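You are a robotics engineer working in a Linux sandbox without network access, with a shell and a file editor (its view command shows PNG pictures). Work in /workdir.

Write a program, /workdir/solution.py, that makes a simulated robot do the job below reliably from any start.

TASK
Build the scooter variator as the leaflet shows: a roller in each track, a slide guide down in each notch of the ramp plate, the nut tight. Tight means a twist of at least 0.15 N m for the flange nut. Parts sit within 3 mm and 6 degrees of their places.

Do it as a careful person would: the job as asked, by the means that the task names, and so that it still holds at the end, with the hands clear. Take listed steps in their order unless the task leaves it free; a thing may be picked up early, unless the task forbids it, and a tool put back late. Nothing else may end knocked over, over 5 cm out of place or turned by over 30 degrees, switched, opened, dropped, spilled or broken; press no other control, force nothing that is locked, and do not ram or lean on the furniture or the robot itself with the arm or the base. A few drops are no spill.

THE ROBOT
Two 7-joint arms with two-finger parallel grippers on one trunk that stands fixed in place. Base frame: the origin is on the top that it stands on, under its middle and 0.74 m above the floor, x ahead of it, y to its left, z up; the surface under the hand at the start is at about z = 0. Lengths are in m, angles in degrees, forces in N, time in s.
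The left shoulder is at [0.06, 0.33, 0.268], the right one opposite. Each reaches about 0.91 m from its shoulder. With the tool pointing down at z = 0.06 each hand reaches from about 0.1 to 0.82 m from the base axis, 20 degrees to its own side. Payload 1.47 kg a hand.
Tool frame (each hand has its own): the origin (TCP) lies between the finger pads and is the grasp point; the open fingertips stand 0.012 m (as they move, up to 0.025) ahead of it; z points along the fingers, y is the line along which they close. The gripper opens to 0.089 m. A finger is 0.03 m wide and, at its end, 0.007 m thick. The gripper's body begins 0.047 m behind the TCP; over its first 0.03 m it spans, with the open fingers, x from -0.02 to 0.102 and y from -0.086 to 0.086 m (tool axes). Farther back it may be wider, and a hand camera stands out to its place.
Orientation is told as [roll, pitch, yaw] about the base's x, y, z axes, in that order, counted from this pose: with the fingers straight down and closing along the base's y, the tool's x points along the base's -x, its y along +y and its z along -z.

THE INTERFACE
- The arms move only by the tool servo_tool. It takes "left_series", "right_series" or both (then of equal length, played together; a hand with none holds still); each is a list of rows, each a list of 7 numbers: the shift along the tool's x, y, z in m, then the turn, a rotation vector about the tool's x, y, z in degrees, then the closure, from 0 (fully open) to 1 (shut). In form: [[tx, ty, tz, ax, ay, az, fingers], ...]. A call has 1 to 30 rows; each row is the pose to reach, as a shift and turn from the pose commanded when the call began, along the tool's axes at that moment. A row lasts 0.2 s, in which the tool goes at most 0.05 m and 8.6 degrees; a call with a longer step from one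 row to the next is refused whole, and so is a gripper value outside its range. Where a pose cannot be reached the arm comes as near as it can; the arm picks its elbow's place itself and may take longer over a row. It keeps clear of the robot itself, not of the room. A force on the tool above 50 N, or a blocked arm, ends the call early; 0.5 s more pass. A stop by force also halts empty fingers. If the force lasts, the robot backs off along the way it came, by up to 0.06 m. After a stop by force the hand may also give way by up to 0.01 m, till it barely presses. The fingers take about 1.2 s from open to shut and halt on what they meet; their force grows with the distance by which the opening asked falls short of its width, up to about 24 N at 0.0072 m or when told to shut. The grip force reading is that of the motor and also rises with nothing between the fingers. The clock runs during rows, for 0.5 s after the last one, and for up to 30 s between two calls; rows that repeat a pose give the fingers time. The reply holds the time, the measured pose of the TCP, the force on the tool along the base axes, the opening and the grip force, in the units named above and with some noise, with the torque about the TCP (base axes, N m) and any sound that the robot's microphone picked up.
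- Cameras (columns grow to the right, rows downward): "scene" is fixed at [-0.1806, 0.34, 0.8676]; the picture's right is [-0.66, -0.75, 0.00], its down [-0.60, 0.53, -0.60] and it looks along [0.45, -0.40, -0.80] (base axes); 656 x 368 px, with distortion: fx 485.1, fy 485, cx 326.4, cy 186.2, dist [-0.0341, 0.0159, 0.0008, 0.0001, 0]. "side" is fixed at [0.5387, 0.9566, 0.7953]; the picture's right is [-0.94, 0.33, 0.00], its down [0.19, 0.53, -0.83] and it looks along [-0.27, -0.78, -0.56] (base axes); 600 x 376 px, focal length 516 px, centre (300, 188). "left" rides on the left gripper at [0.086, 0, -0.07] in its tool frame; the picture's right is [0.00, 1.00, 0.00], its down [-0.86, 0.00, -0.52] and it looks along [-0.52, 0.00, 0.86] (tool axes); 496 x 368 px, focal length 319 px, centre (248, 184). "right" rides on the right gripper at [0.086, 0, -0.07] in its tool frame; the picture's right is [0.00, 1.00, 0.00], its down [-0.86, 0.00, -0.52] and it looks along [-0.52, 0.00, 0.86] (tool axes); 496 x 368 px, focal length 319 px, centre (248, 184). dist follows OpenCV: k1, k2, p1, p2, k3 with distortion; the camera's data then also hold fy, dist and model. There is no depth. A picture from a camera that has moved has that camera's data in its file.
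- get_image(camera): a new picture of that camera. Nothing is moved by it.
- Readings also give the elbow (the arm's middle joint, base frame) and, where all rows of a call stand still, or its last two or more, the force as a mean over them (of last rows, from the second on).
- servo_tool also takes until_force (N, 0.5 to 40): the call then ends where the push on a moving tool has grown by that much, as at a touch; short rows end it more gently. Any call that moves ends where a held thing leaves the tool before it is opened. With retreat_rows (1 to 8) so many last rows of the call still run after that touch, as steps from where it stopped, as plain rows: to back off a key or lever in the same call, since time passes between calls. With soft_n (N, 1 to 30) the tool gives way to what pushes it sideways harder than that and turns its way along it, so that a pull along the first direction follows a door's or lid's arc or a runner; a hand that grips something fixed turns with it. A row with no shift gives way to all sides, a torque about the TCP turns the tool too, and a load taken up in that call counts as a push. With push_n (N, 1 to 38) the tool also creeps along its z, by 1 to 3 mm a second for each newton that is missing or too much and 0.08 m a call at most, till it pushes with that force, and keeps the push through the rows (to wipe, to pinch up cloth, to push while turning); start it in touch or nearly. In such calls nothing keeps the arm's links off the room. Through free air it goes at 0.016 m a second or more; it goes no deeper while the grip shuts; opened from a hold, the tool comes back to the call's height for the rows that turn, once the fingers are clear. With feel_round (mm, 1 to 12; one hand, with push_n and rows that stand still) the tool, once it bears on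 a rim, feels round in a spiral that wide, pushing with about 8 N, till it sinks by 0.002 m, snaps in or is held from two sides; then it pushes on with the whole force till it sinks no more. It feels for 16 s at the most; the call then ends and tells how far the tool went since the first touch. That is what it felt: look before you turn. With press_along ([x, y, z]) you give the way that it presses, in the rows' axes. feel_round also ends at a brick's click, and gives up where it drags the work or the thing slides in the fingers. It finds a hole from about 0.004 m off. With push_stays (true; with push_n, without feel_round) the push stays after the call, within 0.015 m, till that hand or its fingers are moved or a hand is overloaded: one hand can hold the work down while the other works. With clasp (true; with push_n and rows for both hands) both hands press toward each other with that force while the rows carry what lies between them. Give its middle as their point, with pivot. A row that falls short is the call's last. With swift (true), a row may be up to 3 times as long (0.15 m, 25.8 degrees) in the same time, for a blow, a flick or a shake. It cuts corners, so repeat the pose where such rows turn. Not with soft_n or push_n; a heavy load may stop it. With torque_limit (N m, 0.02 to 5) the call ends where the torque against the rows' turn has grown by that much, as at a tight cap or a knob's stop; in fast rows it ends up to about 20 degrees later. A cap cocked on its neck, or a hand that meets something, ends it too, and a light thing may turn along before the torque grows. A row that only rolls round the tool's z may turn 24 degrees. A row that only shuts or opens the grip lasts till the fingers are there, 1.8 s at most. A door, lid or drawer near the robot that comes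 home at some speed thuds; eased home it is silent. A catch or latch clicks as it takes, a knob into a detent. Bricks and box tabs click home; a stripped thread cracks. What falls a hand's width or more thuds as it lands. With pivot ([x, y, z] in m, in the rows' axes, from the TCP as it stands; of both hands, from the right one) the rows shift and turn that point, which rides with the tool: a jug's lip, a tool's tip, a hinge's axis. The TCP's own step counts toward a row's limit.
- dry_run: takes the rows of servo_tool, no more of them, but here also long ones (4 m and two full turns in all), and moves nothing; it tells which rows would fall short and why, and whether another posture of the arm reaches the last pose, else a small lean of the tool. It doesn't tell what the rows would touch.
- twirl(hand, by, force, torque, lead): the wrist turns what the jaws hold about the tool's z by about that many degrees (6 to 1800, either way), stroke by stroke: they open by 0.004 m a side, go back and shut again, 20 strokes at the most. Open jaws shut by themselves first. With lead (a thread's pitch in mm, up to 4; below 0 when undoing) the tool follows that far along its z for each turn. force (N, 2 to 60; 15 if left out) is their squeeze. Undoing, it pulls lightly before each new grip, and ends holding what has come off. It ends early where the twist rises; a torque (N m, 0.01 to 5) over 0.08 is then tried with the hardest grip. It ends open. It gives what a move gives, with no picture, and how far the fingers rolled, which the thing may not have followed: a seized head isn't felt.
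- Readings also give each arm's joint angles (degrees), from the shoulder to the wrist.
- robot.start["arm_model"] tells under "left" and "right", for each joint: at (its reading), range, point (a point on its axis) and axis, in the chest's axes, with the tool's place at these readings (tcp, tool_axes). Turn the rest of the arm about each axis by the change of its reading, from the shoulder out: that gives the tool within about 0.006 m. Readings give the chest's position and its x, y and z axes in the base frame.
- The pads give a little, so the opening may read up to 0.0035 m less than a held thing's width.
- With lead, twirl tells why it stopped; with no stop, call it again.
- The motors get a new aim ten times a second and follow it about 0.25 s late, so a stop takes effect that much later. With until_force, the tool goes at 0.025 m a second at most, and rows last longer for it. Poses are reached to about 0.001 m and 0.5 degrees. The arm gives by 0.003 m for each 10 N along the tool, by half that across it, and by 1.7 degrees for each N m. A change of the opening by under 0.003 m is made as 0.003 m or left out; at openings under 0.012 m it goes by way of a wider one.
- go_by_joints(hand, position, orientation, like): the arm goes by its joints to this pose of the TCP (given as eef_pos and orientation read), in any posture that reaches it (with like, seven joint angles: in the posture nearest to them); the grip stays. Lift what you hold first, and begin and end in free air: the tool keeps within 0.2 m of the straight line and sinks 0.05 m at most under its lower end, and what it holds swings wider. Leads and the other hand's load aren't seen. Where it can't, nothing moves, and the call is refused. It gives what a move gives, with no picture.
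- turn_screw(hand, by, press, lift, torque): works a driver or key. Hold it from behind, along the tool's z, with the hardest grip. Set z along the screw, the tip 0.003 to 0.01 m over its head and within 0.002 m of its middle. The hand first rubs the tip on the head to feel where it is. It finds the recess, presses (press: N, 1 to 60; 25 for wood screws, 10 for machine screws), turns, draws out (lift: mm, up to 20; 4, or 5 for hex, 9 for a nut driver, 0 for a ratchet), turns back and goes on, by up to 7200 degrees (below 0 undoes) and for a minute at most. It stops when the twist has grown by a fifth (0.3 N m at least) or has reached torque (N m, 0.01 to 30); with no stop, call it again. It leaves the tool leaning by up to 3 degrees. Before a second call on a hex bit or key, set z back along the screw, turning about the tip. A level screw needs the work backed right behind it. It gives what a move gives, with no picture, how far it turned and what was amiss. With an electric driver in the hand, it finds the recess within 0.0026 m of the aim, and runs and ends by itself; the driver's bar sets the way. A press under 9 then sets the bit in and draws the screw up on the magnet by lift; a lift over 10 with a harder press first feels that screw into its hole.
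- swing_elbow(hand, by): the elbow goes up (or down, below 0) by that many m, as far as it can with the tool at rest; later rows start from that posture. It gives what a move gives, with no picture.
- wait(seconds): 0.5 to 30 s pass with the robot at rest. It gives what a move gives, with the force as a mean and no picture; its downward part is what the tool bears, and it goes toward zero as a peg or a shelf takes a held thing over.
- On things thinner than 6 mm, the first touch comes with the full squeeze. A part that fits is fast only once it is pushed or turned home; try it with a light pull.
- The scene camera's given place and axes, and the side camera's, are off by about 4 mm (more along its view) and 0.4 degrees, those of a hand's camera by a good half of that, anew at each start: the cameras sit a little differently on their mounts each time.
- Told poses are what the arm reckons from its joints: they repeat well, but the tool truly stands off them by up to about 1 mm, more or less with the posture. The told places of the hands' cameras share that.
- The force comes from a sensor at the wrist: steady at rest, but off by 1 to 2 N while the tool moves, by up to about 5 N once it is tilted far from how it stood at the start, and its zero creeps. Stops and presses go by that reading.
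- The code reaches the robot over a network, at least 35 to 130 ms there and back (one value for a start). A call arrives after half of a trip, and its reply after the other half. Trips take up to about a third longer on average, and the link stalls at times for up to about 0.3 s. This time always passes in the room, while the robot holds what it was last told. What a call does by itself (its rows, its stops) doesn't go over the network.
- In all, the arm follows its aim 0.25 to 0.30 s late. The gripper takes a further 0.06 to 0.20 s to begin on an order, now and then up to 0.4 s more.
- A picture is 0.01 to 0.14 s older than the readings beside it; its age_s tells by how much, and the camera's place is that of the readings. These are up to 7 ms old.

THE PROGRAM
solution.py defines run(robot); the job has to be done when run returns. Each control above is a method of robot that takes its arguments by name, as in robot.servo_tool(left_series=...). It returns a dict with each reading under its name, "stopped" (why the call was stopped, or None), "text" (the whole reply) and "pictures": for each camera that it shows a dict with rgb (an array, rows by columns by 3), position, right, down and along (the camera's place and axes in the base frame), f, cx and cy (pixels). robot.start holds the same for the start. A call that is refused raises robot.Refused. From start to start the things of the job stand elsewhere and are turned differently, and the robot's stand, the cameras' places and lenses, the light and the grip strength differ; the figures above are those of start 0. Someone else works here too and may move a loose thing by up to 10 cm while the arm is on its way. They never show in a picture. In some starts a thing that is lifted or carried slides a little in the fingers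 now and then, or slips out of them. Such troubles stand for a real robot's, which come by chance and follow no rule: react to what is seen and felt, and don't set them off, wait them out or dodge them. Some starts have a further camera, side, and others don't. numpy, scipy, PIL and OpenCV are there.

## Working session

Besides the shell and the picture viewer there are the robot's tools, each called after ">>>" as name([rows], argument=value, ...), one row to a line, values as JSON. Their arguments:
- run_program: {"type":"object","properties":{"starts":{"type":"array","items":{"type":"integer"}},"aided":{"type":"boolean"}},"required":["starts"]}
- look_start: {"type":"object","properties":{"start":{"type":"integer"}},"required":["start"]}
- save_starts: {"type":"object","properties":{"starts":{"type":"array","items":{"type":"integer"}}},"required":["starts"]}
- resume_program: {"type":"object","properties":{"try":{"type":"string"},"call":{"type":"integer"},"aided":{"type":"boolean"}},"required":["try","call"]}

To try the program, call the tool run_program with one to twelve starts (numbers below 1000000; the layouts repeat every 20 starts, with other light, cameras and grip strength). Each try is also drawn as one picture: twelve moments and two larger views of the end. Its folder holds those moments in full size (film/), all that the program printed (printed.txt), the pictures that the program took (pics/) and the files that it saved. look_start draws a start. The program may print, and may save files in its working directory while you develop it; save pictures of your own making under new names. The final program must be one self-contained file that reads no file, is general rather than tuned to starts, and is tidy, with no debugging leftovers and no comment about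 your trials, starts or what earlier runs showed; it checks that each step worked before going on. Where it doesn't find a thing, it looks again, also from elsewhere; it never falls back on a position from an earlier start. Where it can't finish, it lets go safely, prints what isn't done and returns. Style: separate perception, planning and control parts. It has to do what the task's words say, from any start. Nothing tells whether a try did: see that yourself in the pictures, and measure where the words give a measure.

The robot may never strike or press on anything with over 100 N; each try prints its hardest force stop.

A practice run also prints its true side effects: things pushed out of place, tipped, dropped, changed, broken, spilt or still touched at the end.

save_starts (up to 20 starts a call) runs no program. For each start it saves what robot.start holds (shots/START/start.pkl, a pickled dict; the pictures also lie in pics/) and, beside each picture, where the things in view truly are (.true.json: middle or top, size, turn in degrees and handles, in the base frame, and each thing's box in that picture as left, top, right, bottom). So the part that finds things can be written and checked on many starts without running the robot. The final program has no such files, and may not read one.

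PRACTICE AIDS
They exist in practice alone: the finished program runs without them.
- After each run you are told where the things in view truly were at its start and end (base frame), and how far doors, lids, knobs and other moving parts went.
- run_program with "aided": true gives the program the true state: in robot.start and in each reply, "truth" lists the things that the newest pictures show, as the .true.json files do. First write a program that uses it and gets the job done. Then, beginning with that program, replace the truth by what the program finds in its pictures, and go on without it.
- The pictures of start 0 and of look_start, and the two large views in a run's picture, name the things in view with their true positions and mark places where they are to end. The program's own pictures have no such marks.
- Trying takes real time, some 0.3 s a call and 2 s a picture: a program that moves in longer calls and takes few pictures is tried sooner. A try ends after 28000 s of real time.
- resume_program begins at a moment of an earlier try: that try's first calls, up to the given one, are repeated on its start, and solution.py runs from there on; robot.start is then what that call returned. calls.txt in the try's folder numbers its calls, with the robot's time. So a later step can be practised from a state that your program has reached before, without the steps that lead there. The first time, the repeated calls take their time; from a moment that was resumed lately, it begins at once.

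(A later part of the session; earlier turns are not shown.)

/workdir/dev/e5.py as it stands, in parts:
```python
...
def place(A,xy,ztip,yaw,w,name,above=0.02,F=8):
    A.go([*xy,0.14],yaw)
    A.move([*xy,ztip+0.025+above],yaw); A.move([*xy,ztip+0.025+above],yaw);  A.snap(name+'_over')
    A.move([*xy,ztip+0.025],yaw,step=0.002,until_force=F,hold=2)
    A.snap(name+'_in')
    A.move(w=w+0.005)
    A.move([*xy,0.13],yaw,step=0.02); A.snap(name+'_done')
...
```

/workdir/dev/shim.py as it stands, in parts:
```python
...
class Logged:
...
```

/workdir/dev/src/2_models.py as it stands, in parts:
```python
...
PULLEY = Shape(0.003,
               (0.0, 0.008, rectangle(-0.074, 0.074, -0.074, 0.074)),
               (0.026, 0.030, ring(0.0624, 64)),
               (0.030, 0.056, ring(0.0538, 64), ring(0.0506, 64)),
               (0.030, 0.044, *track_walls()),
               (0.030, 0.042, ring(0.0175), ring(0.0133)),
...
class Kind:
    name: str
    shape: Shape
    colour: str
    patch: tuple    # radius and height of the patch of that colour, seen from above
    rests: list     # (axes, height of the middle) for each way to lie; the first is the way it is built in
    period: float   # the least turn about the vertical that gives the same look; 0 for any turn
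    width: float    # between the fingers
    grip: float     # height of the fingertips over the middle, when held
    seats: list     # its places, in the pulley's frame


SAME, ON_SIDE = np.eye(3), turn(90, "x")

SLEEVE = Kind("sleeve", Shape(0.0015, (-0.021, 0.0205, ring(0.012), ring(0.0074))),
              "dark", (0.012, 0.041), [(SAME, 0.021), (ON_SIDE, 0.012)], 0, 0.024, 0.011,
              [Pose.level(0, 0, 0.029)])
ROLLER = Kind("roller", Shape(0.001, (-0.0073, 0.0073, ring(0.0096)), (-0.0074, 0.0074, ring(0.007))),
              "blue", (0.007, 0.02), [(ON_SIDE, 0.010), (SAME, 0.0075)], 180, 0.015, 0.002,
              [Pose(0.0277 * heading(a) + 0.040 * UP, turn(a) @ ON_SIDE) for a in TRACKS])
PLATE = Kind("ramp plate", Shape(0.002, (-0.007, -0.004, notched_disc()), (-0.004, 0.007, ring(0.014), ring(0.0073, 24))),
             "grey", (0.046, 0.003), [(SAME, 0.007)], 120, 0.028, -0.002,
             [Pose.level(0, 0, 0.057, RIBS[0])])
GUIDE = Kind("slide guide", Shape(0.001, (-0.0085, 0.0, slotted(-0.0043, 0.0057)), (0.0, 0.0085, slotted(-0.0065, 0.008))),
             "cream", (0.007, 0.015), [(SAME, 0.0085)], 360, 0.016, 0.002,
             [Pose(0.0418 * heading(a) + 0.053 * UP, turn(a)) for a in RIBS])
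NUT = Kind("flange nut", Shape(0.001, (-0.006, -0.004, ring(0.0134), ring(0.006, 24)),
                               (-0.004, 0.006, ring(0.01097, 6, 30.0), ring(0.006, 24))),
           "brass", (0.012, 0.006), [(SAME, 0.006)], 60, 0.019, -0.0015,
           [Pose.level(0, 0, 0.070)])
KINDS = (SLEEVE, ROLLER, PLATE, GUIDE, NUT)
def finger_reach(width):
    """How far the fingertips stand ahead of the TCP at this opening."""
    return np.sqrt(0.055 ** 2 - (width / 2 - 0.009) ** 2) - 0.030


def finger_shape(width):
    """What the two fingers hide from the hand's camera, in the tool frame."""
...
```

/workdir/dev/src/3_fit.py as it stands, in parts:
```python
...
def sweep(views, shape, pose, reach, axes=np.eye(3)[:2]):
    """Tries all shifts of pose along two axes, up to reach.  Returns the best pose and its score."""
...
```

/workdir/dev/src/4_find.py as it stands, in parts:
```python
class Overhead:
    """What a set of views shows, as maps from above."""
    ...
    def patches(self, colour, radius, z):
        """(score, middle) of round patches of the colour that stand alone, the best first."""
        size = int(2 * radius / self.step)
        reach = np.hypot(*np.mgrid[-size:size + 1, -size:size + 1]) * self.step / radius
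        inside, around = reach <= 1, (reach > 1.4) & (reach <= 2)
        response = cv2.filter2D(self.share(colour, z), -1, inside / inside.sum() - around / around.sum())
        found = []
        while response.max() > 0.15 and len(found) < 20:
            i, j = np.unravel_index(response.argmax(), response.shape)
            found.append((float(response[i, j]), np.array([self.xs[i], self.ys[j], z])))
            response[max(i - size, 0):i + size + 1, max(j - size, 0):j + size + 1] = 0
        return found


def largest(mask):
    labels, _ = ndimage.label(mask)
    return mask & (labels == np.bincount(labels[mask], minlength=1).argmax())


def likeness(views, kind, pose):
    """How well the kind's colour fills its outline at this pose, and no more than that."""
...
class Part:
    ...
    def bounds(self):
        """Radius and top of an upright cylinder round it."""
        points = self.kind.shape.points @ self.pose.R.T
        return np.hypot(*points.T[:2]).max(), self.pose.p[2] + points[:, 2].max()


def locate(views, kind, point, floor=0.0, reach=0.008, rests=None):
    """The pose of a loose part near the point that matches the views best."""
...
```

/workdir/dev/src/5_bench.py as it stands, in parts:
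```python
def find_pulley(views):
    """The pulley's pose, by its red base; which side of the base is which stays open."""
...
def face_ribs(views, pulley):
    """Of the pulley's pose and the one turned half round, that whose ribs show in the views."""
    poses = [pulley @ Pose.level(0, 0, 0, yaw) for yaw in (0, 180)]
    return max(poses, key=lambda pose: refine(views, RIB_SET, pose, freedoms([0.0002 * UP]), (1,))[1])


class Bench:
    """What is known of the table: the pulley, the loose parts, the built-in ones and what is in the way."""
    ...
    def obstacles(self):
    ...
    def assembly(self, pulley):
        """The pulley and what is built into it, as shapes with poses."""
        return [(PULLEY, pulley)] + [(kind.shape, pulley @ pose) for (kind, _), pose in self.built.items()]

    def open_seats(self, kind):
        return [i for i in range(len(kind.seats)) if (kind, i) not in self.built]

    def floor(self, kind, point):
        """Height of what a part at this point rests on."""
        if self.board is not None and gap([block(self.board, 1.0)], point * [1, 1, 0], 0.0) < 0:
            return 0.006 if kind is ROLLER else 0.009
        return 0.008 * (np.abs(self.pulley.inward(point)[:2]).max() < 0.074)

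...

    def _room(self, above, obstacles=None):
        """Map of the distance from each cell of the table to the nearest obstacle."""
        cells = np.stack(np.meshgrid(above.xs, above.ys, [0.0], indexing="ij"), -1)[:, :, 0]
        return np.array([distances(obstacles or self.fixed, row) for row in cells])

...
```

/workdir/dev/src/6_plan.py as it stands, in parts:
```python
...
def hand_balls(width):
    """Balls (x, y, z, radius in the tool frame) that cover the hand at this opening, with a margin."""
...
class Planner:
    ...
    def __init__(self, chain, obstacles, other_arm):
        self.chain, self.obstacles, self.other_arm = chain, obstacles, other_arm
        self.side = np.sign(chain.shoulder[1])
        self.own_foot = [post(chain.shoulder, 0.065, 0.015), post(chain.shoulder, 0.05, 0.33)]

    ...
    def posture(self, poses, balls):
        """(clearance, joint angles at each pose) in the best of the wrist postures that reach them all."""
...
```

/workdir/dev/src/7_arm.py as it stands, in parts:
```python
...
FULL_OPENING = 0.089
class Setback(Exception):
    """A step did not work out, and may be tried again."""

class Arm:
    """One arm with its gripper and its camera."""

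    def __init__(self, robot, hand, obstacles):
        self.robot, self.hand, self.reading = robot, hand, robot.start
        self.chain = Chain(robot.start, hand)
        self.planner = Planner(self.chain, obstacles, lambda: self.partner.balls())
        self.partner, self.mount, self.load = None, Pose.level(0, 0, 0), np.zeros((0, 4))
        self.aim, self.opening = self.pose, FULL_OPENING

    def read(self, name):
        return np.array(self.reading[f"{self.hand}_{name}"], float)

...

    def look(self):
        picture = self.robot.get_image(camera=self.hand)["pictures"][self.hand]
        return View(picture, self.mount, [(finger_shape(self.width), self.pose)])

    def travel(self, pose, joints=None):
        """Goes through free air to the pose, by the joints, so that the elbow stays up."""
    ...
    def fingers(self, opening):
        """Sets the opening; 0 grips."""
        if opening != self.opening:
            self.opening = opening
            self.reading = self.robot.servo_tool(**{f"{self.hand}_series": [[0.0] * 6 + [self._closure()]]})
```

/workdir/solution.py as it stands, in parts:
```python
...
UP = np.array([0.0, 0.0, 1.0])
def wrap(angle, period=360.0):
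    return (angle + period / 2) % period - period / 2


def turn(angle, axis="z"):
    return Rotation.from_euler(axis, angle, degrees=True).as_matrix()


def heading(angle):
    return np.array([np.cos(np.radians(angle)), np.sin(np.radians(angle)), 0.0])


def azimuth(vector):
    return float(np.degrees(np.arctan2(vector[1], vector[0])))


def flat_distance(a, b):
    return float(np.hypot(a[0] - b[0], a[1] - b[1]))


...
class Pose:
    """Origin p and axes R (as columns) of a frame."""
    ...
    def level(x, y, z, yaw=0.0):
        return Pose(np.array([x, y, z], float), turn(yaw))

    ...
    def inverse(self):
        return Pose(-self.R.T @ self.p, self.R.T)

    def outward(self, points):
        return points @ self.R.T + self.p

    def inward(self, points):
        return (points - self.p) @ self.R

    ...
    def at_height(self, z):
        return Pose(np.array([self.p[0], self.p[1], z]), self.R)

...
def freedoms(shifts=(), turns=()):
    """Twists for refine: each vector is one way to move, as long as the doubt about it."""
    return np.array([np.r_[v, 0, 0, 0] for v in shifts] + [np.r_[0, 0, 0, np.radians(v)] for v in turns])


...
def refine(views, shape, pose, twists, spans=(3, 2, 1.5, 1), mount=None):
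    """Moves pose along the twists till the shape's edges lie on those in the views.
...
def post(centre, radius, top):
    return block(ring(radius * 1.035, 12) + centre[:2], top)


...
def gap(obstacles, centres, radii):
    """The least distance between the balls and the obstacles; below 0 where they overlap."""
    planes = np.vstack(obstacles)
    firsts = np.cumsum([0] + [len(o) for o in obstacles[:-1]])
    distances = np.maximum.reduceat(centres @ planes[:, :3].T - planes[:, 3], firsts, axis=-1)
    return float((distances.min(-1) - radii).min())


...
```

View /workdir/tmp/a.png

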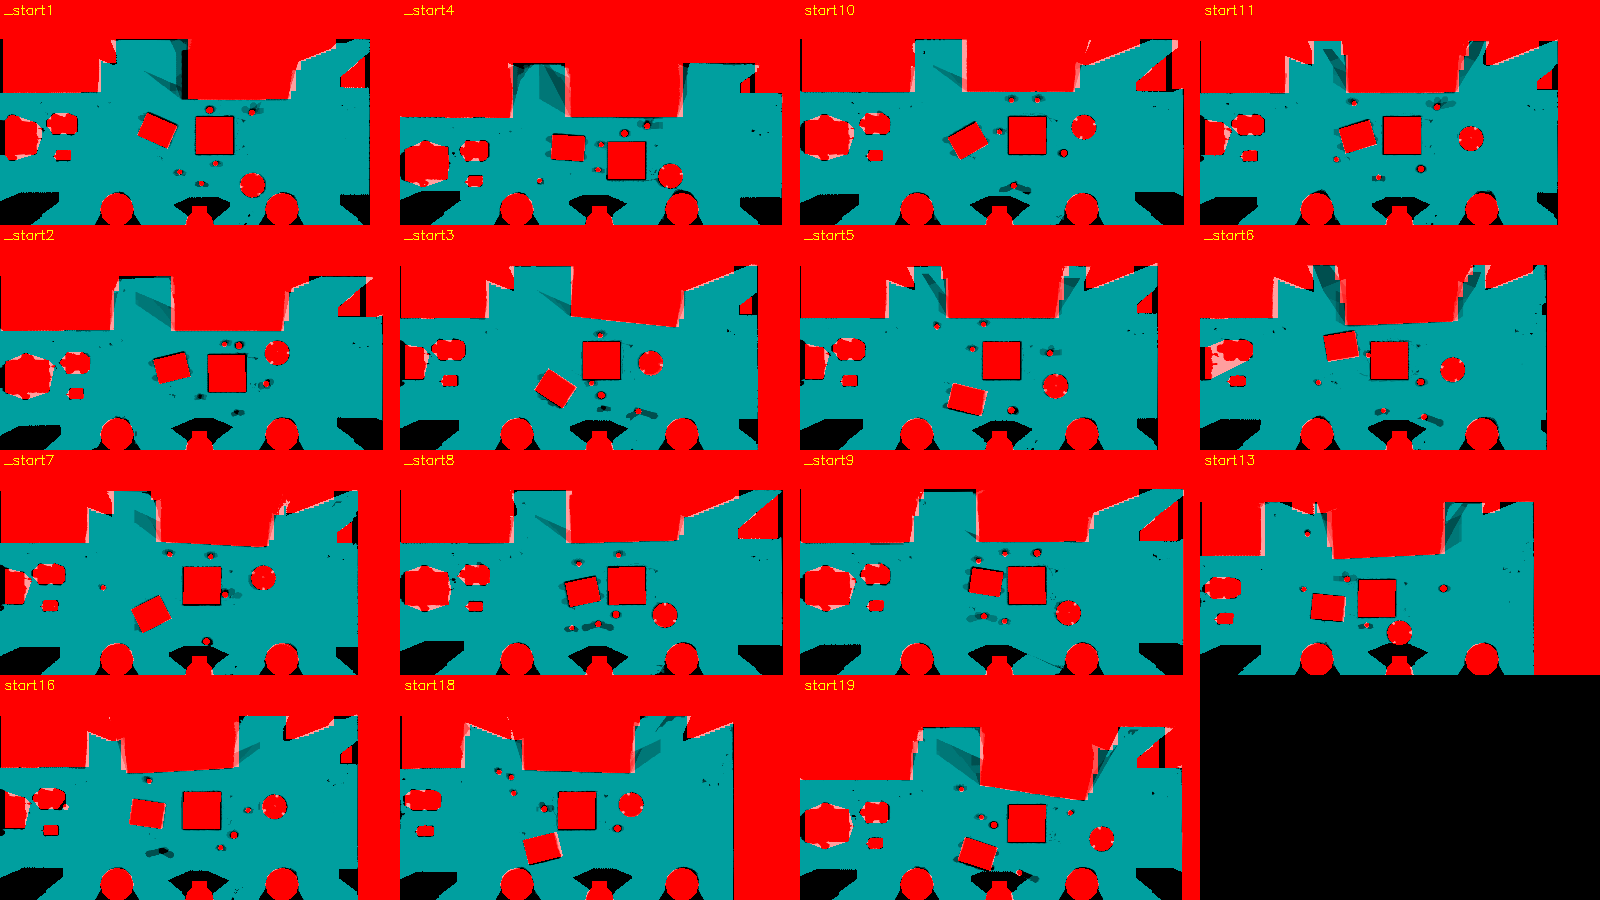

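```bash
cd /workdir && python3 - <<'E'
s=open('dev/src/4_find.py').read()
a=s.index("        found = []\n        while response"); b=s.index("def largest")
s=s[:a]+'''        peaks = np.argwhere((response > 0.15) & (response == ndimage.maximum_filter(response, 2 * size + 1)))
        return [(float(response[i, j]), np.array([self.xs[i], self.ys[j], z])) for i, j in peaks]


'''+s[b:]
s=s.replace("that stand alone, the best first.","that stand alone.")
s+='''

def refit_held(view, held, tool):
    """The held part as the hand's camera sees it; its pose is in the tool frame."""
    x, y, z = tool.R.T
    turns = [4 * y] * (held.kind is not ROLLER) + [(5 if held.kind is PLATE else 0.5) * z]
    start, _ = sweep([view], held.kind.shape, tool @ held.pose, 0.005, np.array([x, 0.2 * y]))
    pose, score, _ = refine([view], held.kind.shape, start, freedoms([0.003 * x, 0.001 * y, 0.00005 * z], turns))
    return Part(held.kind, tool.inverse() @ pose, score)


def refit_seated(views, kind, seat):
    """The part that shows at or near this place."""
    start, _ = sweep(views, kind.shape, seat, 0.004)
    turns = np.diag([2, 2, 5])
    pose, score, _ = refine(views, kind.shape, start, freedoms(np.diag([0.002, 0.002, 0.001]), turns))
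    return Part(kind, pose, score * np.sqrt(max(likeness(views, kind, pose), 0.2)))
'''
open('dev/src/4_find.py','w').write(s)

s=open('dev/src/5_bench.py').read()
a=s.index("        found = []\n        for strength"); b=s.index("    def _room")
s=s[:a]+'''        found = []
        taken = self.fixed + self.feet + [post(self.pulley.p, 0.06, 1.0)]
        taken += [post(part.pose.p, part.bounds()[0], 1.0) for part in self.loose]
        taken += [post(place, 0.015, 1.0) for other, place in self.mistaken if other is kind]
        for strength, point in Overhead(views, x_range, y_range).patches(kind.colour, *kind.patch):
            if gap(taken, point * [1, 1, 0], 0.002) > 0:
                taken.append(post(point, kind.patch[0], 1.0))
                part = locate(views, kind, point, self.floor(kind, point), 0.005)
                found.append((part, strength * part.score))
        return [part for part, merit in sorted(found, key=second, reverse=True) if merit > 0.05]

'''+s[b:]
open('dev/src/5_bench.py','w').write(s)

s=open('dev/src/2_models.py').read()
s=s.replace('''    width: float    # between the fingers
''','''    closings: list  # the directions along which the fingers may close on it
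    width: float    # between the fingers
''')
s=s.replace('''SAME, ON_SIDE = np.eye(3), turn(90, "x")
''','''SAME, ON_SIDE = np.eye(3), turn(90, "x")
ALL_ROUND = [heading(a) for a in range(0, 360, 15)]
''')
s=s.replace("0, 0.024, 0.011","0, ALL_ROUND, 0.024, 0.011").replace("180, 0.015, 0.002","180, [UP, -UP], 0.015, 0.002").replace("120, 0.028, -0.002","120, ALL_ROUND, 0.028, -0.002").replace("360, 0.016, 0.002","360, ALL_ROUND[6::12], 0.016, 0.002").replace("60, 0.019, -0.0015","60, ALL_ROUND[::4], 0.019, -0.0015")
open('dev/src/2_models.py','w').write(s)

s=open('dev/src/6_plan.py').read()
s=s.replace("self.own_foot = [post(chain.shoulder, 0.065, 0.015), post(chain.shoulder, 0.05, 0.33)]","self.own_column = [post(chain.shoulder, 0.05, 0.33)]").replace("self.own_foot","self.own_column")
s+='''

CARRY_HEIGHT = 0.087  # of the underside of what is carried: over the shaft's end
FINGER_PLAY = 0.006   # on each side of a part, as the fingers come down


def grip_pose(part, closing):
    """The upright tool pose that takes the part, closing along this direction of the part."""
    x, y, z = part.pose.p + UP * (part.kind.grip + finger_reach(part.kind.width))
    return Pose.tool(x, y, z, azimuth(part.pose.R @ closing) - 90)


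def carry_pose(tool, held):
    """The tool pose straight above at which the held part clears everything on the table."""
    underside = (tool @ held.pose).outward(held.kind.shape.points)[:, 2].min()
    return tool.at_height(tool.p[2] + CARRY_HEIGHT - underside)


def load_balls(held):
    """Balls in the tool frame that cover a held part."""
    points = held.pose.outward(held.kind.shape.points)
    return np.c_[points[::len(points) // 30], np.full(len(points[::len(points) // 30]), 0.004)]


def effort(arm, joints, clearance):
    """What speaks against a posture: the way there, a turned-over wrist, and little room."""
    return np.abs(joints - arm.joints).max() / 180 + (abs(joints[4]) > 90) + 400 * max(0.008 - clearance, 0)


def plan_seat(arm, held, seats):
    """(index, pose, joint angles above it) for the easiest of the seats, which maps indices to poses."""
    options = []
    balls = np.vstack([hand_balls(held.kind.width), load_balls(held)])
    for index, seat in seats.items():
        for yaw in np.arange(0, 360, 30 if held.kind in (SLEEVE, NUT) else held.kind.period):
            pose = Pose(seat.p, turn(yaw) @ seat.R)
            clear, joints = arm.planner.posture([carry_pose(pose @ held.pose.inverse(), held)], balls)
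            if clear > 0:
                twist = abs(joints[0][6]) / 30 if held.kind is NUT else 5 * (abs(joints[0][6]) > 165)
                options.append((effort(arm, joints[0], 1.0) + twist, index, pose, joints[0]))
    return min(options, key=itemgetter(0))[1:] if options else None


def plan_grasp(arms, part, seats, hiding):
    """(arm, tool pose, joint angles above it) for the easiest grasp from which the part can be seated."""
    options = []
    for arm, closing in itertools.product(arms, part.kind.closings):
        tool = grip_pose(part, closing)
        held = Part(part.kind, tool.inverse() @ part.pose, 1.0)
        clear, joints = arm.planner.posture([carry_pose(tool, held), tool], hand_balls(part.kind.width + 2 * FINGER_PLAY))
        if clear > -0.004:
            eye = tool.outward(arm.eye) + 0.03 * UP
            sights = np.linspace(part.pose.p, eye, 30)
            hidden = gap(hiding, sights, 0.004) < 0
            far = flat_distance(arm.chain.shoulder, tool.p)
            options.append((effort(arm, joints[0], clear) + 3 * hidden + 3 * far, arm, tool, joints[0], held))
    for _, arm, tool, joints, held in sorted(options, key=itemgetter(0)):
        if plan_seat(arm, held, seats[arm]):
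            return arm, tool, joints
    return None
'''
open('dev/src/6_plan.py','w').write(s)

s=open('dev/src/7_arm.py').read()
s=s.replace("        self.aim, self.opening = self.pose, FULL_OPENING\n","        self.aim, self.opening = self.pose, FULL_OPENING\n        self.eye = self.pose.inward(np.array(robot.start[\"pictures\"][hand][\"position\"]))\n")
s=s.replace("    def look(self):","    def look(self, blocks=()):").replace("[(finger_shape(self.width), self.pose)])","[(finger_shape(self.width), self.pose), *blocks])")
open('dev/src/7_arm.py','w').write(s)
E
cat > dev/src/8_job.py <<'E'


class Job:
    """The steps of the leaflet."""

    def __init__(self, robot):
        self.robot = robot
        self.arms = [Arm(robot, hand, lambda: self.bench.obstacles()) for hand in ("left", "right")]
        self.arms[0].partner, self.arms[1].partner = self.arms[::-1]
        self.bench = Bench([arm.chain.shoulder for arm in self.arms])
        self.pulley = {}  # as each arm sees it

    # ---- looking about ----

    def survey(self):
        views = {}
        for arm in self.arms:
            self.park(arm)
        for arm in self.arms:
            side = arm.planner.side
            views[arm] = []
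            for x, y, yaw in ((0.33, 0.32, 90), (0.28, 0.13, 0), (0.33, 0.36, -110)):
                arm.travel(Pose.tool(x, side * y, 0.32, side * yaw))
                views[arm].append(arm.look())
        everything = sum(views.values(), [])
        if not self.pulley:
            self.bench.pulley, score = find_pulley(everything)
            for arm in self.arms:
                self.calibrate(arm)
                self.park(arm)
                for view in views[arm]:
                    view.camera = view.told @ arm.mount
        for view in everything:
            view.blocks += self.bench.assembly(self.bench.pulley)
            del view.unhidden
        self.bench.update(everything)

    def calibrate(self, arm):
        centre = self.bench.pulley.p
        views = []
        for yaw in azimuth(centre - arm.chain.shoulder) + np.array([45, 135, 225, 315]):
            arm.travel(Pose.tool(*centre[:2], 0.135, yaw))
            views.append(arm.look())
        pulley, score, arm.mount = calibrate(views, self.bench.pulley)
        self.pulley[arm] = self.bench.pulley = face_ribs(views, pulley)

    def park(self, arm):
        side = arm.planner.side
        home = Pose.tool(0.33, side * 0.36, 0.32, -110 * side)
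        if np.linalg.norm(arm.aim.p - home.p) > 0.01:
            arm.travel(home)

    def seats(self, arm, kind):
        return {i: self.pulley[arm] @ kind.seats[i] for i in self.bench.open_seats(kind)}

    # ---- taking a part ----

    def rise(self, arm, z=0.13):
        if arm.aim.p[2] < z - 0.002:
            arm.move(arm.aim.at_height(z))

    def approach(self, part):
        """Brings a hand just over the part.  Returns the arm, the part as seen there and the tool pose to take it."""
        kind, looks, last = part.kind, 0, None
        hiding = [post(self.bench.pulley.p, 0.056, 0.06)]
        while looks < 5:
            plan = plan_grasp(self.arms, part, {arm: self.seats(arm, kind) for arm in self.arms}, hiding)
            if plan is None:
                raise Setback(f"no hand can take the {kind.name}")
            arm, tool, joints = plan
            hover = tool.at_height(part.bounds()[1] + 0.045)
            if arm is last and flat_distance(tool.p, arm.aim.p) < 0.008 and abs(wrap(tool.yaw - arm.aim.yaw)) < 12:
                return arm, part, tool
            if last:
                self.rise(last)
            self.park(arm.partner)
            arm.fingers(kind.width + 2 * FINGER_PLAY)
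            arm.travel(carry_pose(tool, Part(kind, tool.inverse() @ part.pose, 1.0)), joints)
            if arm.move(hover, until_force=8):
                raise Setback(f"something is in the way over the {kind.name}")
            view = arm.look(self.bench.assembly(self.pulley[arm]))
            part = locate([view], kind, part.pose.p, self.bench.floor(kind, part.pose.p), 0.01)
            if part.score < 0.28:
                raise Lost(f"the {kind.name} isn't where it was")
            looks, last = looks + 1, arm
        raise Setback(f"the {kind.name} doesn't look the same twice")

    def pick(self, kind):
        parts = [part for part in self.bench.loose if part.kind is kind]
        if not parts:
            raise Lost(f"no {kind.name} is in sight")
        part = max(parts, key=lambda part: part.score)
        self.bench.loose.remove(part)
        arm, part, tool = self.approach(part)
        arm.move(tool.at_height(part.bounds()[1] + 0.032))
        if arm.move(tool, until_force=6):
            raise Lost(f"the fingers met something by the {kind.name}")
        arm.fingers(0)
        if abs(arm.width - kind.width) > 0.0025:
            raise Lost(f"the fingers missed the {kind.name}")
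        pose = arm.pose.inverse() @ part.pose
        held = Part(kind, Pose(pose.p * [1, 0, 1], (tool.inverse() @ part.pose).R if kind is not PLATE else pose.R), 1.0)
        arm.load = load_balls(held)
        arm.move(carry_pose(arm.aim, held))
        self.check_hold(arm, held)
        refit_held(arm.look(self.bench.assembly(self.pulley[arm])), held, arm.pose)
        return arm, held

    def check_hold(self, arm, held):
        if abs(arm.width - held.kind.width) > 0.003:
            raise Lost(f"the {held.kind.name} slipped out of the fingers")

    # ---- building it in ----

    def line_up(self, arm, held, entry):
        """Brings the held part over a seat, its underside at the height entry.  Returns the seat's index and tool pose."""
        kind = held.kind
        plan = plan_seat(arm, held, self.seats(arm, kind))
        if plan is None:
            raise Setback(f"the {kind.name} can't be brought to its place")
        index, seat, joints = plan
        carry = carry_pose(seat @ held.pose.inverse(), held)
        arm.travel(carry.at_height(max(carry.p[2], carry.p[2] + entry + 0.02 - CARRY_HEIGHT)), joints)
        self.check_hold(arm, held)
        arm.move(carry.at_height(carry.p[2] + entry + 0.008 - CARRY_HEIGHT))
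        self.check_hold(arm, held)
        view = arm.look()
        seen = refit_held(view, held, arm.pose)
        view.blocks.append((kind.shape, arm.pose @ seen.pose))
        view.blocks += self.bench.assembly(self.pulley[arm])[1:]
        pulley = refine([view], PULLEY, self.pulley[arm], freedoms(0.001 * np.eye(3)[:2], [0.1 * UP]))[0]
        seat = pulley @ self.pulley[arm].inverse() @ seat
        if kind is GUIDE:
            view.blocks = view.blocks[:2] + [(PULLEY, pulley)]
            plate = refine([view], PLATE.shape, pulley @ self.bench.built[PLATE, 0], freedoms(0.001 * np.eye(3)[:2], [2 * UP]))[0]
            off = wrap(plate.yaw - (pulley @ PLATE.seats[0]).yaw, 120)
            seat = Pose(plate.p * [1, 1, 0], turn(np.clip(off, -1, 1)) @ pulley.R) @ pulley.inverse() @ seat
        goal = seat @ seen.pose.inverse()
        carry = carry_pose(goal, seen)
        arm.move(carry.at_height(carry.p[2] + entry - CARRY_HEIGHT))
        return index, goal

    def release(self, arm):
        arm.fingers(arm.width + 0.006)
        arm.load = np.zeros((0, 4))
        self.rise(arm, 0.135)

    def inspect(self, arm, kind, index):
        views = [arm.look(self.bench.assembly(self.pulley[arm]))]
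        arm.travel(Pose.tool(*arm.aim.p, arm.aim.yaw + 70 * np.sign(arm.joints[6]) * arm.chain.axes[6, 2] * -1))
        views.append(arm.look(self.bench.assembly(self.pulley[arm])))
        part = refit_seated(views, kind, self.pulley[arm] @ kind.seats[index])
        self.bench.built[kind, index] = self.pulley[arm].inverse() @ part.pose

    def build(self, kind):
        arm, held = self.pick(kind)
        entry, lowest_tips, force = {SLEEVE: (0.079, 0.046, 5), ROLLER: (0.061, 0.0485, 4), PLATE: (0.079, 0.053, 5),
                                     GUIDE: (0.061, 0.0555, 8), NUT: (0.079, 0.070, 4)}[kind]
        index, goal = self.line_up(arm, held, entry)
        arm.move(goal.at_height(lowest_tips + finger_reach(kind.width)), until_force=force)
        if kind is NUT:
            for _ in range(5):
                arm.reading = self.robot.twirl(hand=arm.hand, by=1080, force=15, torque=0.3, lead=1.25)
                if arm.reading["stopped"]:
                    break
            arm.aim, arm.opening = arm.pose, arm.width
        self.release(arm)
        self.inspect(arm, kind, index)

    def run(self):
        self.survey()
        for kind in KINDS:
            for attempt in range(len(kind.seats) + 3):
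                if not self.bench.open_seats(kind):
                    break
                try:
                    self.build(kind)
                except Setback as setback:
                    print(setback)
                    for arm in self.arms:
                        if arm.opening == 0:
                            if arm.width > 0.005:
                                return
                            arm.fingers(0.03)
                        arm.load = np.zeros((0, 4))
                        self.rise(arm)
                    self.survey()
            else:
                return
        for arm in self.arms:
            self.park(arm)


def run(robot):
    Job(robot).run()
E
python3 - <<'E'
s=open('/workdir/dev/src/7_arm.py').read()
s=s.replace('''class Arm:''','''class Lost(Setback):
    """A part isn't where it was thought to be."""


class Arm:''')
open('/workdir/dev/src/7_arm.py','w').write(s)
s=open('/workdir/dev/src/8_job.py').read()
s=s.replace("            del view.unhidden\n","            view.__dict__.pop('unhidden', None)\n")
open('/workdir/dev/src/8_job.py','w').write(s)
E
cat > dev/hook.py <<'E'
_run=run
def _fmt(p): return f"{(p.p*1e3).round(1).tolist()} {Rotation.from_matrix(p.R).as_euler('xyz',degrees=True).round(1).tolist()}"
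def run(robot):
    robot=Logged(robot); G=globals()
    def say(*a): robot.f.write('   # '+' '.join(map(str,a))+'\n'); robot.f.flush()
    def hook(name,fn):
        old=G[name]
        def new(*a,**k):
            r=old(*a,**k)
            try: fn(r,*a,**k)
            except Exception as e: say('hook',name,repr(e))
            return r
        G[name]=new
    def rel(a,b): return f"d{((a.p-b.p)*1e3).round(1).tolist()} r{Rotation.from_matrix(a.R@b.R.T).as_rotvec(degrees=True).round(1).tolist()}"
    hook('locate',lambda r,views,kind,*a,**k: len(views)<3 and say('locate',kind.name,_fmt(r.pose),round(r.score,2)))
    hook('refit_held',lambda r,view,held,*a: say('held',held.kind.name,(held.pose.p*1e3).round(1),rel(r.pose,held.pose),round(r.score,2)))
    hook('refit_seated',lambda r,views,kind,seat,*a: say('seated',kind.name,rel(seat.inverse()@r.pose,Pose.level(0,0,0)),round(r.score,2)))
    hook('calibrate',lambda r,*a: say('calib',_fmt(r[0]),round(r[1],2)))
    G['print']=lambda *a: (say('PRINT',*a),__builtins__['print'](*a) if isinstance(__builtins__,dict) else __builtins__.print(*a))
    def tagged(cls,name):
        old=getattr(cls,name)
        def new(self,*a,**k):
            before=robot.tag; robot.tag=name+''.join(' '+getattr(x,'kind',x).name for x in a if isinstance(x,(Kind,Part)))
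            try: return old(self,*a,**k)
            finally: robot.tag=before
        setattr(cls,name,new)
    for n in [n for n in vars(Job) if not n.startswith('_') and callable(vars(Job)[n]) and not isinstance(vars(Job)[n],staticmethod)]: tagged(Job,n)
    om=Arm.move
    def move(self,pose,*a,**k):
        r=om(self,pose,*a,**k); say('off',((self.pose.p-pose.p)*1e3).round(1).tolist()); return r
    Arm.move=move
    ou=Bench.update
    def update(self,*a,**k):
        ou(self,*a,**k); say('loose',[(p.kind.name[:6],(p.pose.p*1e3).round().astype(int).tolist(),round(p.score,2)) for p in self.loose])
    Bench.update=update
    _run(robot)
E
cat > dev/mk.sh <<'E'
#!/bin/bash
cd /workdir; cat dev/src/[1-9]*.py > solution.py
[ "$1" = final ] || cat dev/shim.py dev/hook.py $1 >> solution.py
python3 -c "import solution" && wc -l solution.py
E
chmod +x dev/mk.sh; dev/mk.sh; python3 tmp/t.py | cut -c1-175
```

```text
1212 solution.py
_start1 2.0 -0.3 s0.43 ribs 0.38 0.11 |sl1 0.38 e2 y0 |ro6 0.35 e2 y85 |pl1 0.33 e2 y1 |gu3 0.41 e2 y178 |nu1 0.45 e1 y3 12.1s
_start4 2.0 0.0 s0.44 ribs 0.35 0.06 |sl1 0.37 e1 y0 |ro6 0.30 e3 y79 |pl1 0.41 e2 y1 |gu3 0.37 e1 y7 |nu1 0.46 e1 y2 13.9s
start10 1.1 -0.2 s0.40 ribs 0.35 0.09 |sl1 0.48 e0 y0 |ro6 0.35 e4 y15 |pl1 0.63 e2 y1 |gu3 0.45 e2 y6 |nu1 0.38 e1 y1 12.5s
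start11 3.2 -0.1 s0.32 ribs 0.41 0.08 |sl1 0.37 e2 y0 |ro6 0.39 e2 y5 |pl1 0.35 e1 y1 |gu3 0.40 e3 y3 |nu1 0.33 e1 y2 11.4s
_start2 1.3 0.0 s0.44 ribs 0.39 0.09 |sl1 0.42 e1 y0 |ro6 0.35 e3 y3 |pl1 0.41 e1 y0 |gu3 0.32 e5 y7 |nu1 0.44 e1 y4 11.1s
_start3 1.6 0.1 s0.57 ribs 0.34 0.06 |sl1 0.48 e1 y0 |ro6 0.32 e3 y2 |pl1 0.50 e1 y0 |gu3 0.34 e3 y5 |nu1 0.33 e2 y13 10.3s
_start5 1.9 -0.1 s0.57 ribs 0.32 0.07 |sl1 0.48 e2 y0 |ro6 0.30 e4 y78 |pl1 0.46 e3 y0 |gu3 0.38 e3 y13 |nu1 0.28 e7 y8 9.5s
_start6 3.1 -0.2 s0.53 ribs 0.39 0.09 |sl1 0.58 e3 y0 |ro6 0.46 e2 y3 |pl1 0.56 e0 y1 |gu3 0.48 e4 y5 |nu1 0.55 e0 y0 9.2s
_start7 4.4 -0.3 s0.49 ribs 0.34 0.05 |sl1 0.37 e2 y0 |ro6 0.29 e4 y11 |pl1 0.44 e2 y0 |gu3 0.37 e3 y7 |nu1 0.38 e5 y3 10.1s
_start8 3.6 0.1 s0.52 ribs 0.42 0.10 |sl1 0.43 e1 y0 |ro6 0.43 e2 y3 |pl1 0.57 e1 y1 |gu3 0.46 e3 y4 |nu1 0.48 e0 y1 10.7s
_start9 0.5 0.3 s0.57 ribs 0.40 0.08 |sl1 0.53 e1 y0 |ro6 0.39 e3 y89 |pl1 0.61 e1 y0 |gu3 0.42 e3 y4 |nu1 0.43 e1 y7 11.0s
start13 0.9 -0.1 s0.48 ribs 0.39 0.08 |sl1 0.50 e1 y0 |ro6 0.44 e3 y2 |pl1 0.53 e0 y0 |gu3 0.45 e3 y2 |nu1 0.51 e2 y5 9.9s
start16 2.1 -0.2 s0.57 ribs 0.41 0.08 |sl1 0.46 e5 y0 |ro6 0.32 e4 y71 |pl1 0.44 e2 y0 |gu3 0.38 e2 y4 |nu1 0.39 e3 y1 8.5s
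start18 1.2 0.0 s0.46 ribs 0.40 0.09 |sl1 0.52 e1 y0 |ro6 0.37 e3 y88 |pl1 0.49 e2 y0 |gu3 0.41 e2 y6 |nu1 0.57 e2 y1 8.8s
start19 3.3 0.0 s0.48 ribs 0.36 0.06 |sl1 0.64 e10 y0 |ro6 0.28 e7 y88 |pl1 0.47 e1 y1 |gu3 0.47 e2 y0 |nu1 0.57 e1 y0 11.2s
```

>>> run_program(starts=[0,12,14], aided=true)

```text
start 0: the program ran to its end; ended at 529 s after 279 calls; force stops 0; side effects: none; picture: runs/015_start0/film.png
truly, at the start (base frame, m): steel sleeve middle [0.141, 0.016, 0.021], turned -122.0 degrees; roller weight middle [0.232, 0.224, 0.016], turned 2.0 degrees; roller weight middle [0.233, 0.18, 0.016], turned 2.0 degrees; roller weight middle [0.235, 0.136, 0.016], turned 2.0 degrees; roller weight middle [0.289, 0.226, 0.016], turned -178.0 degrees; roller weight middle [0.291, 0.182, 0.016], turned -178.0 degrees; roller weight middle [0.292, 0.138, 0.016], turned -178.0 degrees; ramp plate middle [0.257, -0.235, 0.007], turned 82.0 degrees; slide guide middle [0.302, -0.117, 0.009], turned 58.0 degrees; slide guide middle [0.379, 0.148, 0.009], turned 114.0 degrees; slide guide middle [0.387, 0.188, 0.009], turned 148.0 degrees; flange nut middle [0.433, -0.025, 0.006], turned -31.0 degrees; leaflet middle [0.566, -0.015, 0.133], turned -90.0 degrees; roller board middle [0.262, 0.181, 0.004], turned -88.0 degrees; new brake pad middle [0.345, 0.556, 0.031], turned -90.0 degrees
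truly, at the end (base frame, m): steel sleeve middle [0.305, -0.01, 0.029], turned -143.0 degrees; roller weight middle [0.329, -0.023, 0.04], turned -30.0 degrees; roller weight middle [0.305, -0.037, 0.04], turned -90.0 degrees; roller weight middle [0.281, -0.024, 0.04], turned 28.0 degrees; roller weight middle [0.329, 0.004, 0.04], turned -150.0 degrees; roller weight middle [0.305, 0.018, 0.04], turned 90.0 degrees; roller weight middle [0.281, 0.004, 0.04], turned 150.0 degrees; ramp plate middle [0.305, -0.01, 0.057], turned 60.0 degrees; slide guide middle [0.326, 0.026, 0.053], turned 60.0 degrees; slide guide middle [0.326, -0.045, 0.053], turned -60.0 degrees; slide guide middle [0.263, -0.01, 0.053], turned -180.0 degrees; flange nut middle [0.305, -0.01, 0.07], turned -131.0 degrees; roller board middle [0.262, 0.181, 0.004], turned -88.0 degrees

start 12: the program ran to its end; ended at 337 s after 206 calls; force stops 0; side effects: none; picture: runs/015_start12/film.png
truly, at the start (base frame, m): steel sleeve middle [0.408, -0.286, 0.021], turned -77.0 degrees; roller weight middle [0.284, 0.243, 0.016], turned 10.0 degrees; roller weight middle [0.291, 0.2, 0.016], turned 10.0 degrees; roller weight middle [0.299, 0.156, 0.016], turned 10.0 degrees; roller weight middle [0.34, 0.253, 0.016], turned -170.0 degrees; roller weight middle [0.348, 0.209, 0.016], turned -170.0 degrees; roller weight middle [0.355, 0.166, 0.016], turned -170.0 degrees; ramp plate middle [0.208, -0.209, 0.007], turned 10.0 degrees; slide guide middle [0.237, -0.07, 0.009], turned 174.0 degrees; slide guide middle [0.361, 0.101, 0.009], turned 78.0 degrees; slide guide middle [0.469, 0.347, 0.009], turned -110.0 degrees; flange nut middle [0.312, -0.273,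 0.006], turned 72.0 degrees; roller board middle [0.319, 0.205, 0.004], turned -80.0 degrees; leaflet middle [0.551, 0.045, 0.133], turned -76.0 degrees; new brake pad middle [0.395, 0.556, 0.031], turned -90.0 degrees
truly, at the end (base frame, m): steel sleeve middle [0.355, -0.01, 0.029], turned -1.0 degrees; roller weight middle [0.38, 0.004, 0.04], turned -150.0 degrees; roller weight middle [0.355, 0.126, 0.008], turned -169.0 degrees; roller weight middle [0.331, 0.004, 0.04], turned -30.0 degrees; roller weight middle [0.379, -0.024, 0.04], turned 153.0 degrees; roller weight middle [0.355, -0.037, 0.04], turned -90.0 degrees; roller weight middle [0.331, -0.024, 0.04], turned -151.0 degrees; ramp plate middle [0.208, -0.209, 0.007], turned 10.0 degrees; slide guide middle [0.237, -0.07, 0.009], turned 174.0 degrees; slide guide middle [0.367, 0.101, 0.009], turned 64.0 degrees; slide guide middle [0.469, 0.347, 0.009], turned -110.0 degrees; flange nut middle [0.312, -0.273, 0.006], turned 72.0 degrees; roller board middle [0.319, 0.205, 0.004], turned -80.0 degrees; new brake pad middle [0.395, 0.556, 0.031], turned -90.0 degrees
stopped (right hand): the held thing left the tool; the commanded pose is now the measured one
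no roller is in sight
no roller is in sight
no hand can take the roller

start 14: the program ran to its end; ended at 198 s after 90 calls; force stops 0; side effects: none; picture: runs/015_start14/film.png
truly, at the start (base frame, m): steel sleeve middle [0.416, 0.149, 0.021], turned 161.0 degrees; roller weight middle [0.24, 0.238, 0.016], turned -2.0 degrees; roller weight middle [0.239, 0.194, 0.016], turned -2.0 degrees; roller weight middle [0.237, 0.15, 0.016], turned -2.0 degrees; roller weight middle [0.297, 0.236, 0.016], turned 178.0 degrees; roller weight middle [0.296, 0.192, 0.016], turned 178.0 degrees; roller weight middle [0.294, 0.148, 0.016], turned 178.0 degrees; ramp plate middle [0.387, -0.217, 0.007], turned 60.0 degrees; slide guide middle [0.472, -0.124, 0.009], turned 30.0 degrees; slide guide middle [0.398, 0.323, 0.009], turned -47.0 degrees; slide guide middle [0.481, -0.051, 0.009], turned 175.0 degrees; flange nut middle [0.201, 0.05, 0.006], turned -73.0 degrees; new brake pad middle [0.395, 0.556, 0.031], turned -90.0 degrees; leaflet middle [0.616, -0.029, 0.133], turned -94.0 degrees; roller board middle [0.267, 0.193, 0.004], turned -92.0 degrees; pad stand middle [0.395, 0.58, 0.01], turned -90.0 degrees
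truly, at the end (base frame, m): steel sleeve middle [0.436, 0.119, 0.012], turned -148.0 degrees; roller weight middle [0.24, 0.238, 0.016], turned -2.0 degrees; roller weight middle [0.239, 0.194, 0.016], turned -2.0 degrees; roller weight middle [0.237, 0.15, 0.016], turned -2.0 degrees; roller weight middle [0.297, 0.236, 0.016], turned 178.0 degrees; roller weight middle [0.296, 0.192, 0.016], turned 178.0 degrees; roller weight middle [0.294, 0.148, 0.016], turned 178.0 degrees; ramp plate middle [0.387, -0.217, 0.007], turned 60.0 degrees; slide guide middle [0.472, -0.124, 0.009], turned 30.0 degrees; slide guide middle [0.398, 0.323, 0.009], turned -47.0 degrees; slide guide middle [0.481, -0.051, 0.009], turned 175.0 degrees; flange nut middle [0.201, 0.05, 0.006], turned -73.0 degrees; new brake pad middle [0.395, 0.556, 0.031], turned -90.0 degrees; roller board middle [0.267, 0.193, 0.004], turned -92.0 degrees; pad pin middle [0.275, 0.596, 0.016], turned -88.0 degrees; pad stand middle [0.395, 0.58, 0.01], turned -90.0 degrees
the sleeve slipped out of the fingers
no hand can take the sleeve
no hand can take the sleeve
no hand can take the sleeve
```

```bash
cd /workdir && grep -h "# held\|# seated" runs/015_start0/log.txt | cut -c6-; echo; grep -B7 -A2 "PRINT stopped" runs/015_start12/log.txt | cut -c1-220; grep "# held" runs/015_start12/log.txt | cut -c6-;  grep -B9 -A1 "PRINT the sleeve" runs/015_start14/log.txt | cut -c1-220
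```

```text
held sleeve [ 0.3 -0.  36.1] d[-0.9, -0.7, 0.0] r[-0.0, -0.6, -0.0] 0.48
held sleeve [ 0.3 -0.  36.1] d[-1.0, -0.8, 0.0] r[-0.0, 0.4, -0.0] 0.48
seated sleeve d[0.6, 0.5, 0.4] r[0.6, -0.3, -0.6] 0.27
held roller [ 0.   0.  27.1] d[0.9, 0.7, -0.0] r[0.0, -0.0, 0.1] 0.56
held roller [ 0.   0.  27.1] d[1.4, 0.4, -0.0] r[0.0, -0.0, -0.1] 0.67
seated roller d[0.0, -1.0, -0.5] r[-0.6, 1.4, 0.1] 0.3
held roller [-0.2 -0.  27. ] d[-0.1, -0.8, -0.0] r[-0.0, -0.0, -0.1] 0.73
held roller [-0.2 -0.  27. ] d[1.2, -0.6, 0.0] r[-0.0, -0.0, -0.1] 0.72
seated roller d[0.9, -0.7, -0.9] r[2.4, 0.1, -0.1] 0.26
held roller [-0.2 -0.  27.3] d[0.1, -0.5, -0.0] r[0.0, 0.0, 0.0] 0.7
held roller [-0.2 -0.  27.3] d[0.3, -0.7, -0.0] r[-0.0, -0.0, -0.0] 0.71
seated roller d[-0.2, -0.4, 0.1] r[-1.6, -1.5, 0.0] 0.31
held roller [-0.3 -0.  26.9] d[0.4, 0.7, -0.0] r[-0.0, 0.0, -0.1] 0.85
held roller [-0.3 -0.  26.9] d[0.3, -0.8, 0.0] r[0.0, 0.0, 0.2] 0.75
seated roller d[-0.4, -0.7, -0.1] r[0.6, -2.6, 0.2] 0.3
held roller [ 0.2  0.  27. ] d[-0.4, 0.6, -0.0] r[-0.0, 0.0, -0.2] 0.81
held roller [ 0.2  0.  27. ] d[0.3, -0.8, -0.0] r[0.0, 0.0, 0.1] 0.76
seated roller d[0.1, -0.4, 0.2] r[0.3, 2.7, 0.1] 0.28
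held roller [ 0.3 -0.  27.6] d[-0.1, -0.6, -0.0] r[0.0, 0.0, -0.1] 0.71
held roller [ 0.3 -0.  27.6] d[-0.2, 0.3, -0.0] r[0.0, 0.0, -0.0] 0.7
seated roller d[0.2, 0.3, 0.2] r[-1.2, -2.7, -0.0] 0.3
held ramp plate [ 0.4 -0.  22.9] d[-0.3, 0.0, 0.0] r[0.0, 0.4, -0.0] 0.73
held ramp plate [ 0.4 -0.  22.9] d[-0.9, -0.1, -0.0] r[-0.0, 0.2, 0.0] 0.73
seated ramp plate d[0.5, 0.3, -0.1] r[0.1, -0.2, -0.0] 0.31
held slide guide [ 0.1  0.  26.8] d[0.3, -0.4, 0.0] r[-0.0, -1.4, 0.0] 0.66
held slide guide [ 0.1  0.  26.8] d[-0.0, -0.4, 0.0] r[-0.0, -1.0, 0.2] 0.76
seated slide guide d[0.4, -0.3, 0.5] r[0.7, 0.4, 0.5] 0.36
held slide guide [-0.1 -0.  26.7] d[-0.1, -0.4, 0.0] r[0.0, -1.3, -0.1] 0.54
held slide guide [-0.1 -0.  26.7] d[-0.1, 0.0, 0.0] r[-0.0, 0.4, 0.0] 0.54
seated slide guide d[0.3, 0.5, -0.1] r[0.5, -1.0, -0.3] 0.29
held slide guide [-0.1  0.  27.3] d[-1.5, -0.1, -0.0] r[-0.0, -3.3, 0.1] 0.47
held slide guide [-0.1  0.  27.3] d[-1.0, -0.3, 0.0] r[0.0, -4.7, -0.1] 0.65
seated slide guide d[-0.9, 0.4, 0.4] r[-0.0, -0.7, -0.4] 0.36
held flange nut [ 0.4 -0.  23.6] d[-0.1, 0.5, 0.0] r[-0.0, -0.7, 0.0] 0.61
held flange nut [ 0.4 -0.  23.6] d[-0.5, -0.2, 0.0] r[-0.0, -1.1, 0.0] 0.62
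seated flange nut d[-0.1, 0.2, -0.2] r[-0.5, 1.0, -10.8] 0.28

   # off [0.4, 0.5, 0.4]
153 t=225.4 servo r [0.291, 0.2001, 0.0432] [0.1, -0.1, -169.9] F[0.2, 0.3, -0.1] w=0.0151 J[64, 34, 2, 102, -2, 44, 58]   
154 t=226.8 servo r [0.2906, 0.2001, 0.1242] [0.1, -0.1, -169.9] F[0.1, 0.2, -0.4] w=0.0151 J[64, 27, 3, 99, -2, 55, 57]   
   # off [-0.0, 0.5, 0.4]
155 picture 46 right pick roller
   # held roller [-0.4  0.  27.2] d[1.5, 0.4, 0.0] r[-0.0, -0.0, -0.1] 0.57
156 t=228.8 go_by r [0.3429, 0.0908, 0.1292] [-0.1, 0.0, 129.9] F[2.5, -2.1, -0.2] w=0.0 J[56, 14, 0, 117, 0, 49, 106]   stopped (right hand): the held thing left the tool; the commanded pose is now the measured one
   # PRINT stopped (right hand): the held thing left the tool; the commanded pose is now the measured one
157 t=230.2 servo r [0.3404, 0.0939, 0.1288] [0.0, -0.2, 130.5] F[0.1, 0.2, -0.3] w=0.0299 J[56, 14, 0, 117, 0, 49, 106]   
158 t=232.2 go_by r [0.33, -0.3602, 0.3198] [-0.2, -0.1, 110.1] F[0.1, 0.0, -0.1] w=0.0299 J[-6, -41, 0, 137, 0, 84, 64]   
held sleeve [ 0.1 -0.  36.3] d[-0.5, -0.1, 0.0] r[-0.0, -0.0, 0.0] 0.57
held sleeve [ 0.1 -0.  36.3] d[-0.2, 0.0, 0.0] r[-0.0, 0.6, 0.0] 0.39
held roller [ 0.1 -0.  27.1] d[-1.1, -0.7, 0.0] r[-0.0, -0.0, 0.1] 0.69
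held roller [ 0.1 -0.  27.1] d[-0.7, 0.5, -0.0] r[-0.0, 0.0, -0.2] 0.71
held roller [ 0.3 -0.  26.7] d[0.4, -0.5, -0.0] r[-0.0, -0.0, 0.0] 0.7
held roller [ 0.3 -0.  26.7] d[1.8, -0.6, -0.0] r[-0.0, 0.0, 0.2] 0.76
held roller [-0.1  0.  27. ] d[-3.6, -0.6, 0.0] r[0.0, 0.0, 0.2] 0.51
held roller [-0.1  0.  27. ] d[0.2, -0.7, 0.0] r[-0.0, -0.0, 0.1] 0.86
held roller [ 0.1 -0.  26.9] d[-0.1, -1.0, -0.0] r[-0.0, -0.0, -0.1] 0.75
held roller [ 0.1 -0.  26.9] d[-0.4, -0.5, -0.0] r[-0.0, 0.0, -0.1] 0.63
held roller [ 0.2 -0.  27.1] d[0.0, 0.6, -0.0] r[-0.0, -0.0, -0.1] 0.66
held roller [ 0.2 -0.  27.1] d[-0.1, -0.5, -0.0] r[-0.0, 0.0, 0.1] 0.73
held roller [-0.4  0.  27.2] d[1.5, 0.4, 0.0] r[-0.0, -0.0, -0.1] 0.57
36 picture 15 left approach sleeve
   # locate sleeve [415.0, 149.3, 21.0] [0.0, 0.0, -6.8] 0.45
37 t=78.8 servo l [0.4152, 0.1494, 0.0735] [-0.1, -0.1, -156.8] F[0.2, -0.1, 0.2] w=0.0363 J[27, 2, 0, 143, 0, 35, 50]   
   # off [0.2, 0.1, -0.0]
38 t=80.3 servo l [0.4145, 0.1496, 0.0568] [-0.1, -0.1, -156.8] F[0.0, -0.2, 0.3] w=0.0363 J[27, 5, 0, 144, 0, 32, 50] {'until_force': 6}  
   # off [-0.5, 0.3, -0.1]
39 t=81.6 servo l [0.4145, 0.1495, 0.0569] [-0.1, -0.1, -156.8] F[0.1, -0.2, 0.4] w=0.0232 J[27, 5, 0, 144, 0, 32, 50]   
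40 t=83.0 servo l [0.4148, 0.1496, 0.1438] [-0.1, -0.1, -156.8] F[0.1, -0.2, -0.2] w=0.0 J[27, -7, 0, 139, 0, 48, 50]   stopped in row 4 (left hand): the held thing left the tool; the commanded pose is now the measured o
   # off [-0.2, 0.3, -0.1]
   # PRINT the sleeve slipped out of the fingers
41 t=84.4 servo l [0.4149, 0.1496, 0.1437] [-0.1, -0.1, -156.8] F[0.1, -0.1, 0.0] w=0.0301 J[27, -7, 0, 139, 0, 48, 50]   
```

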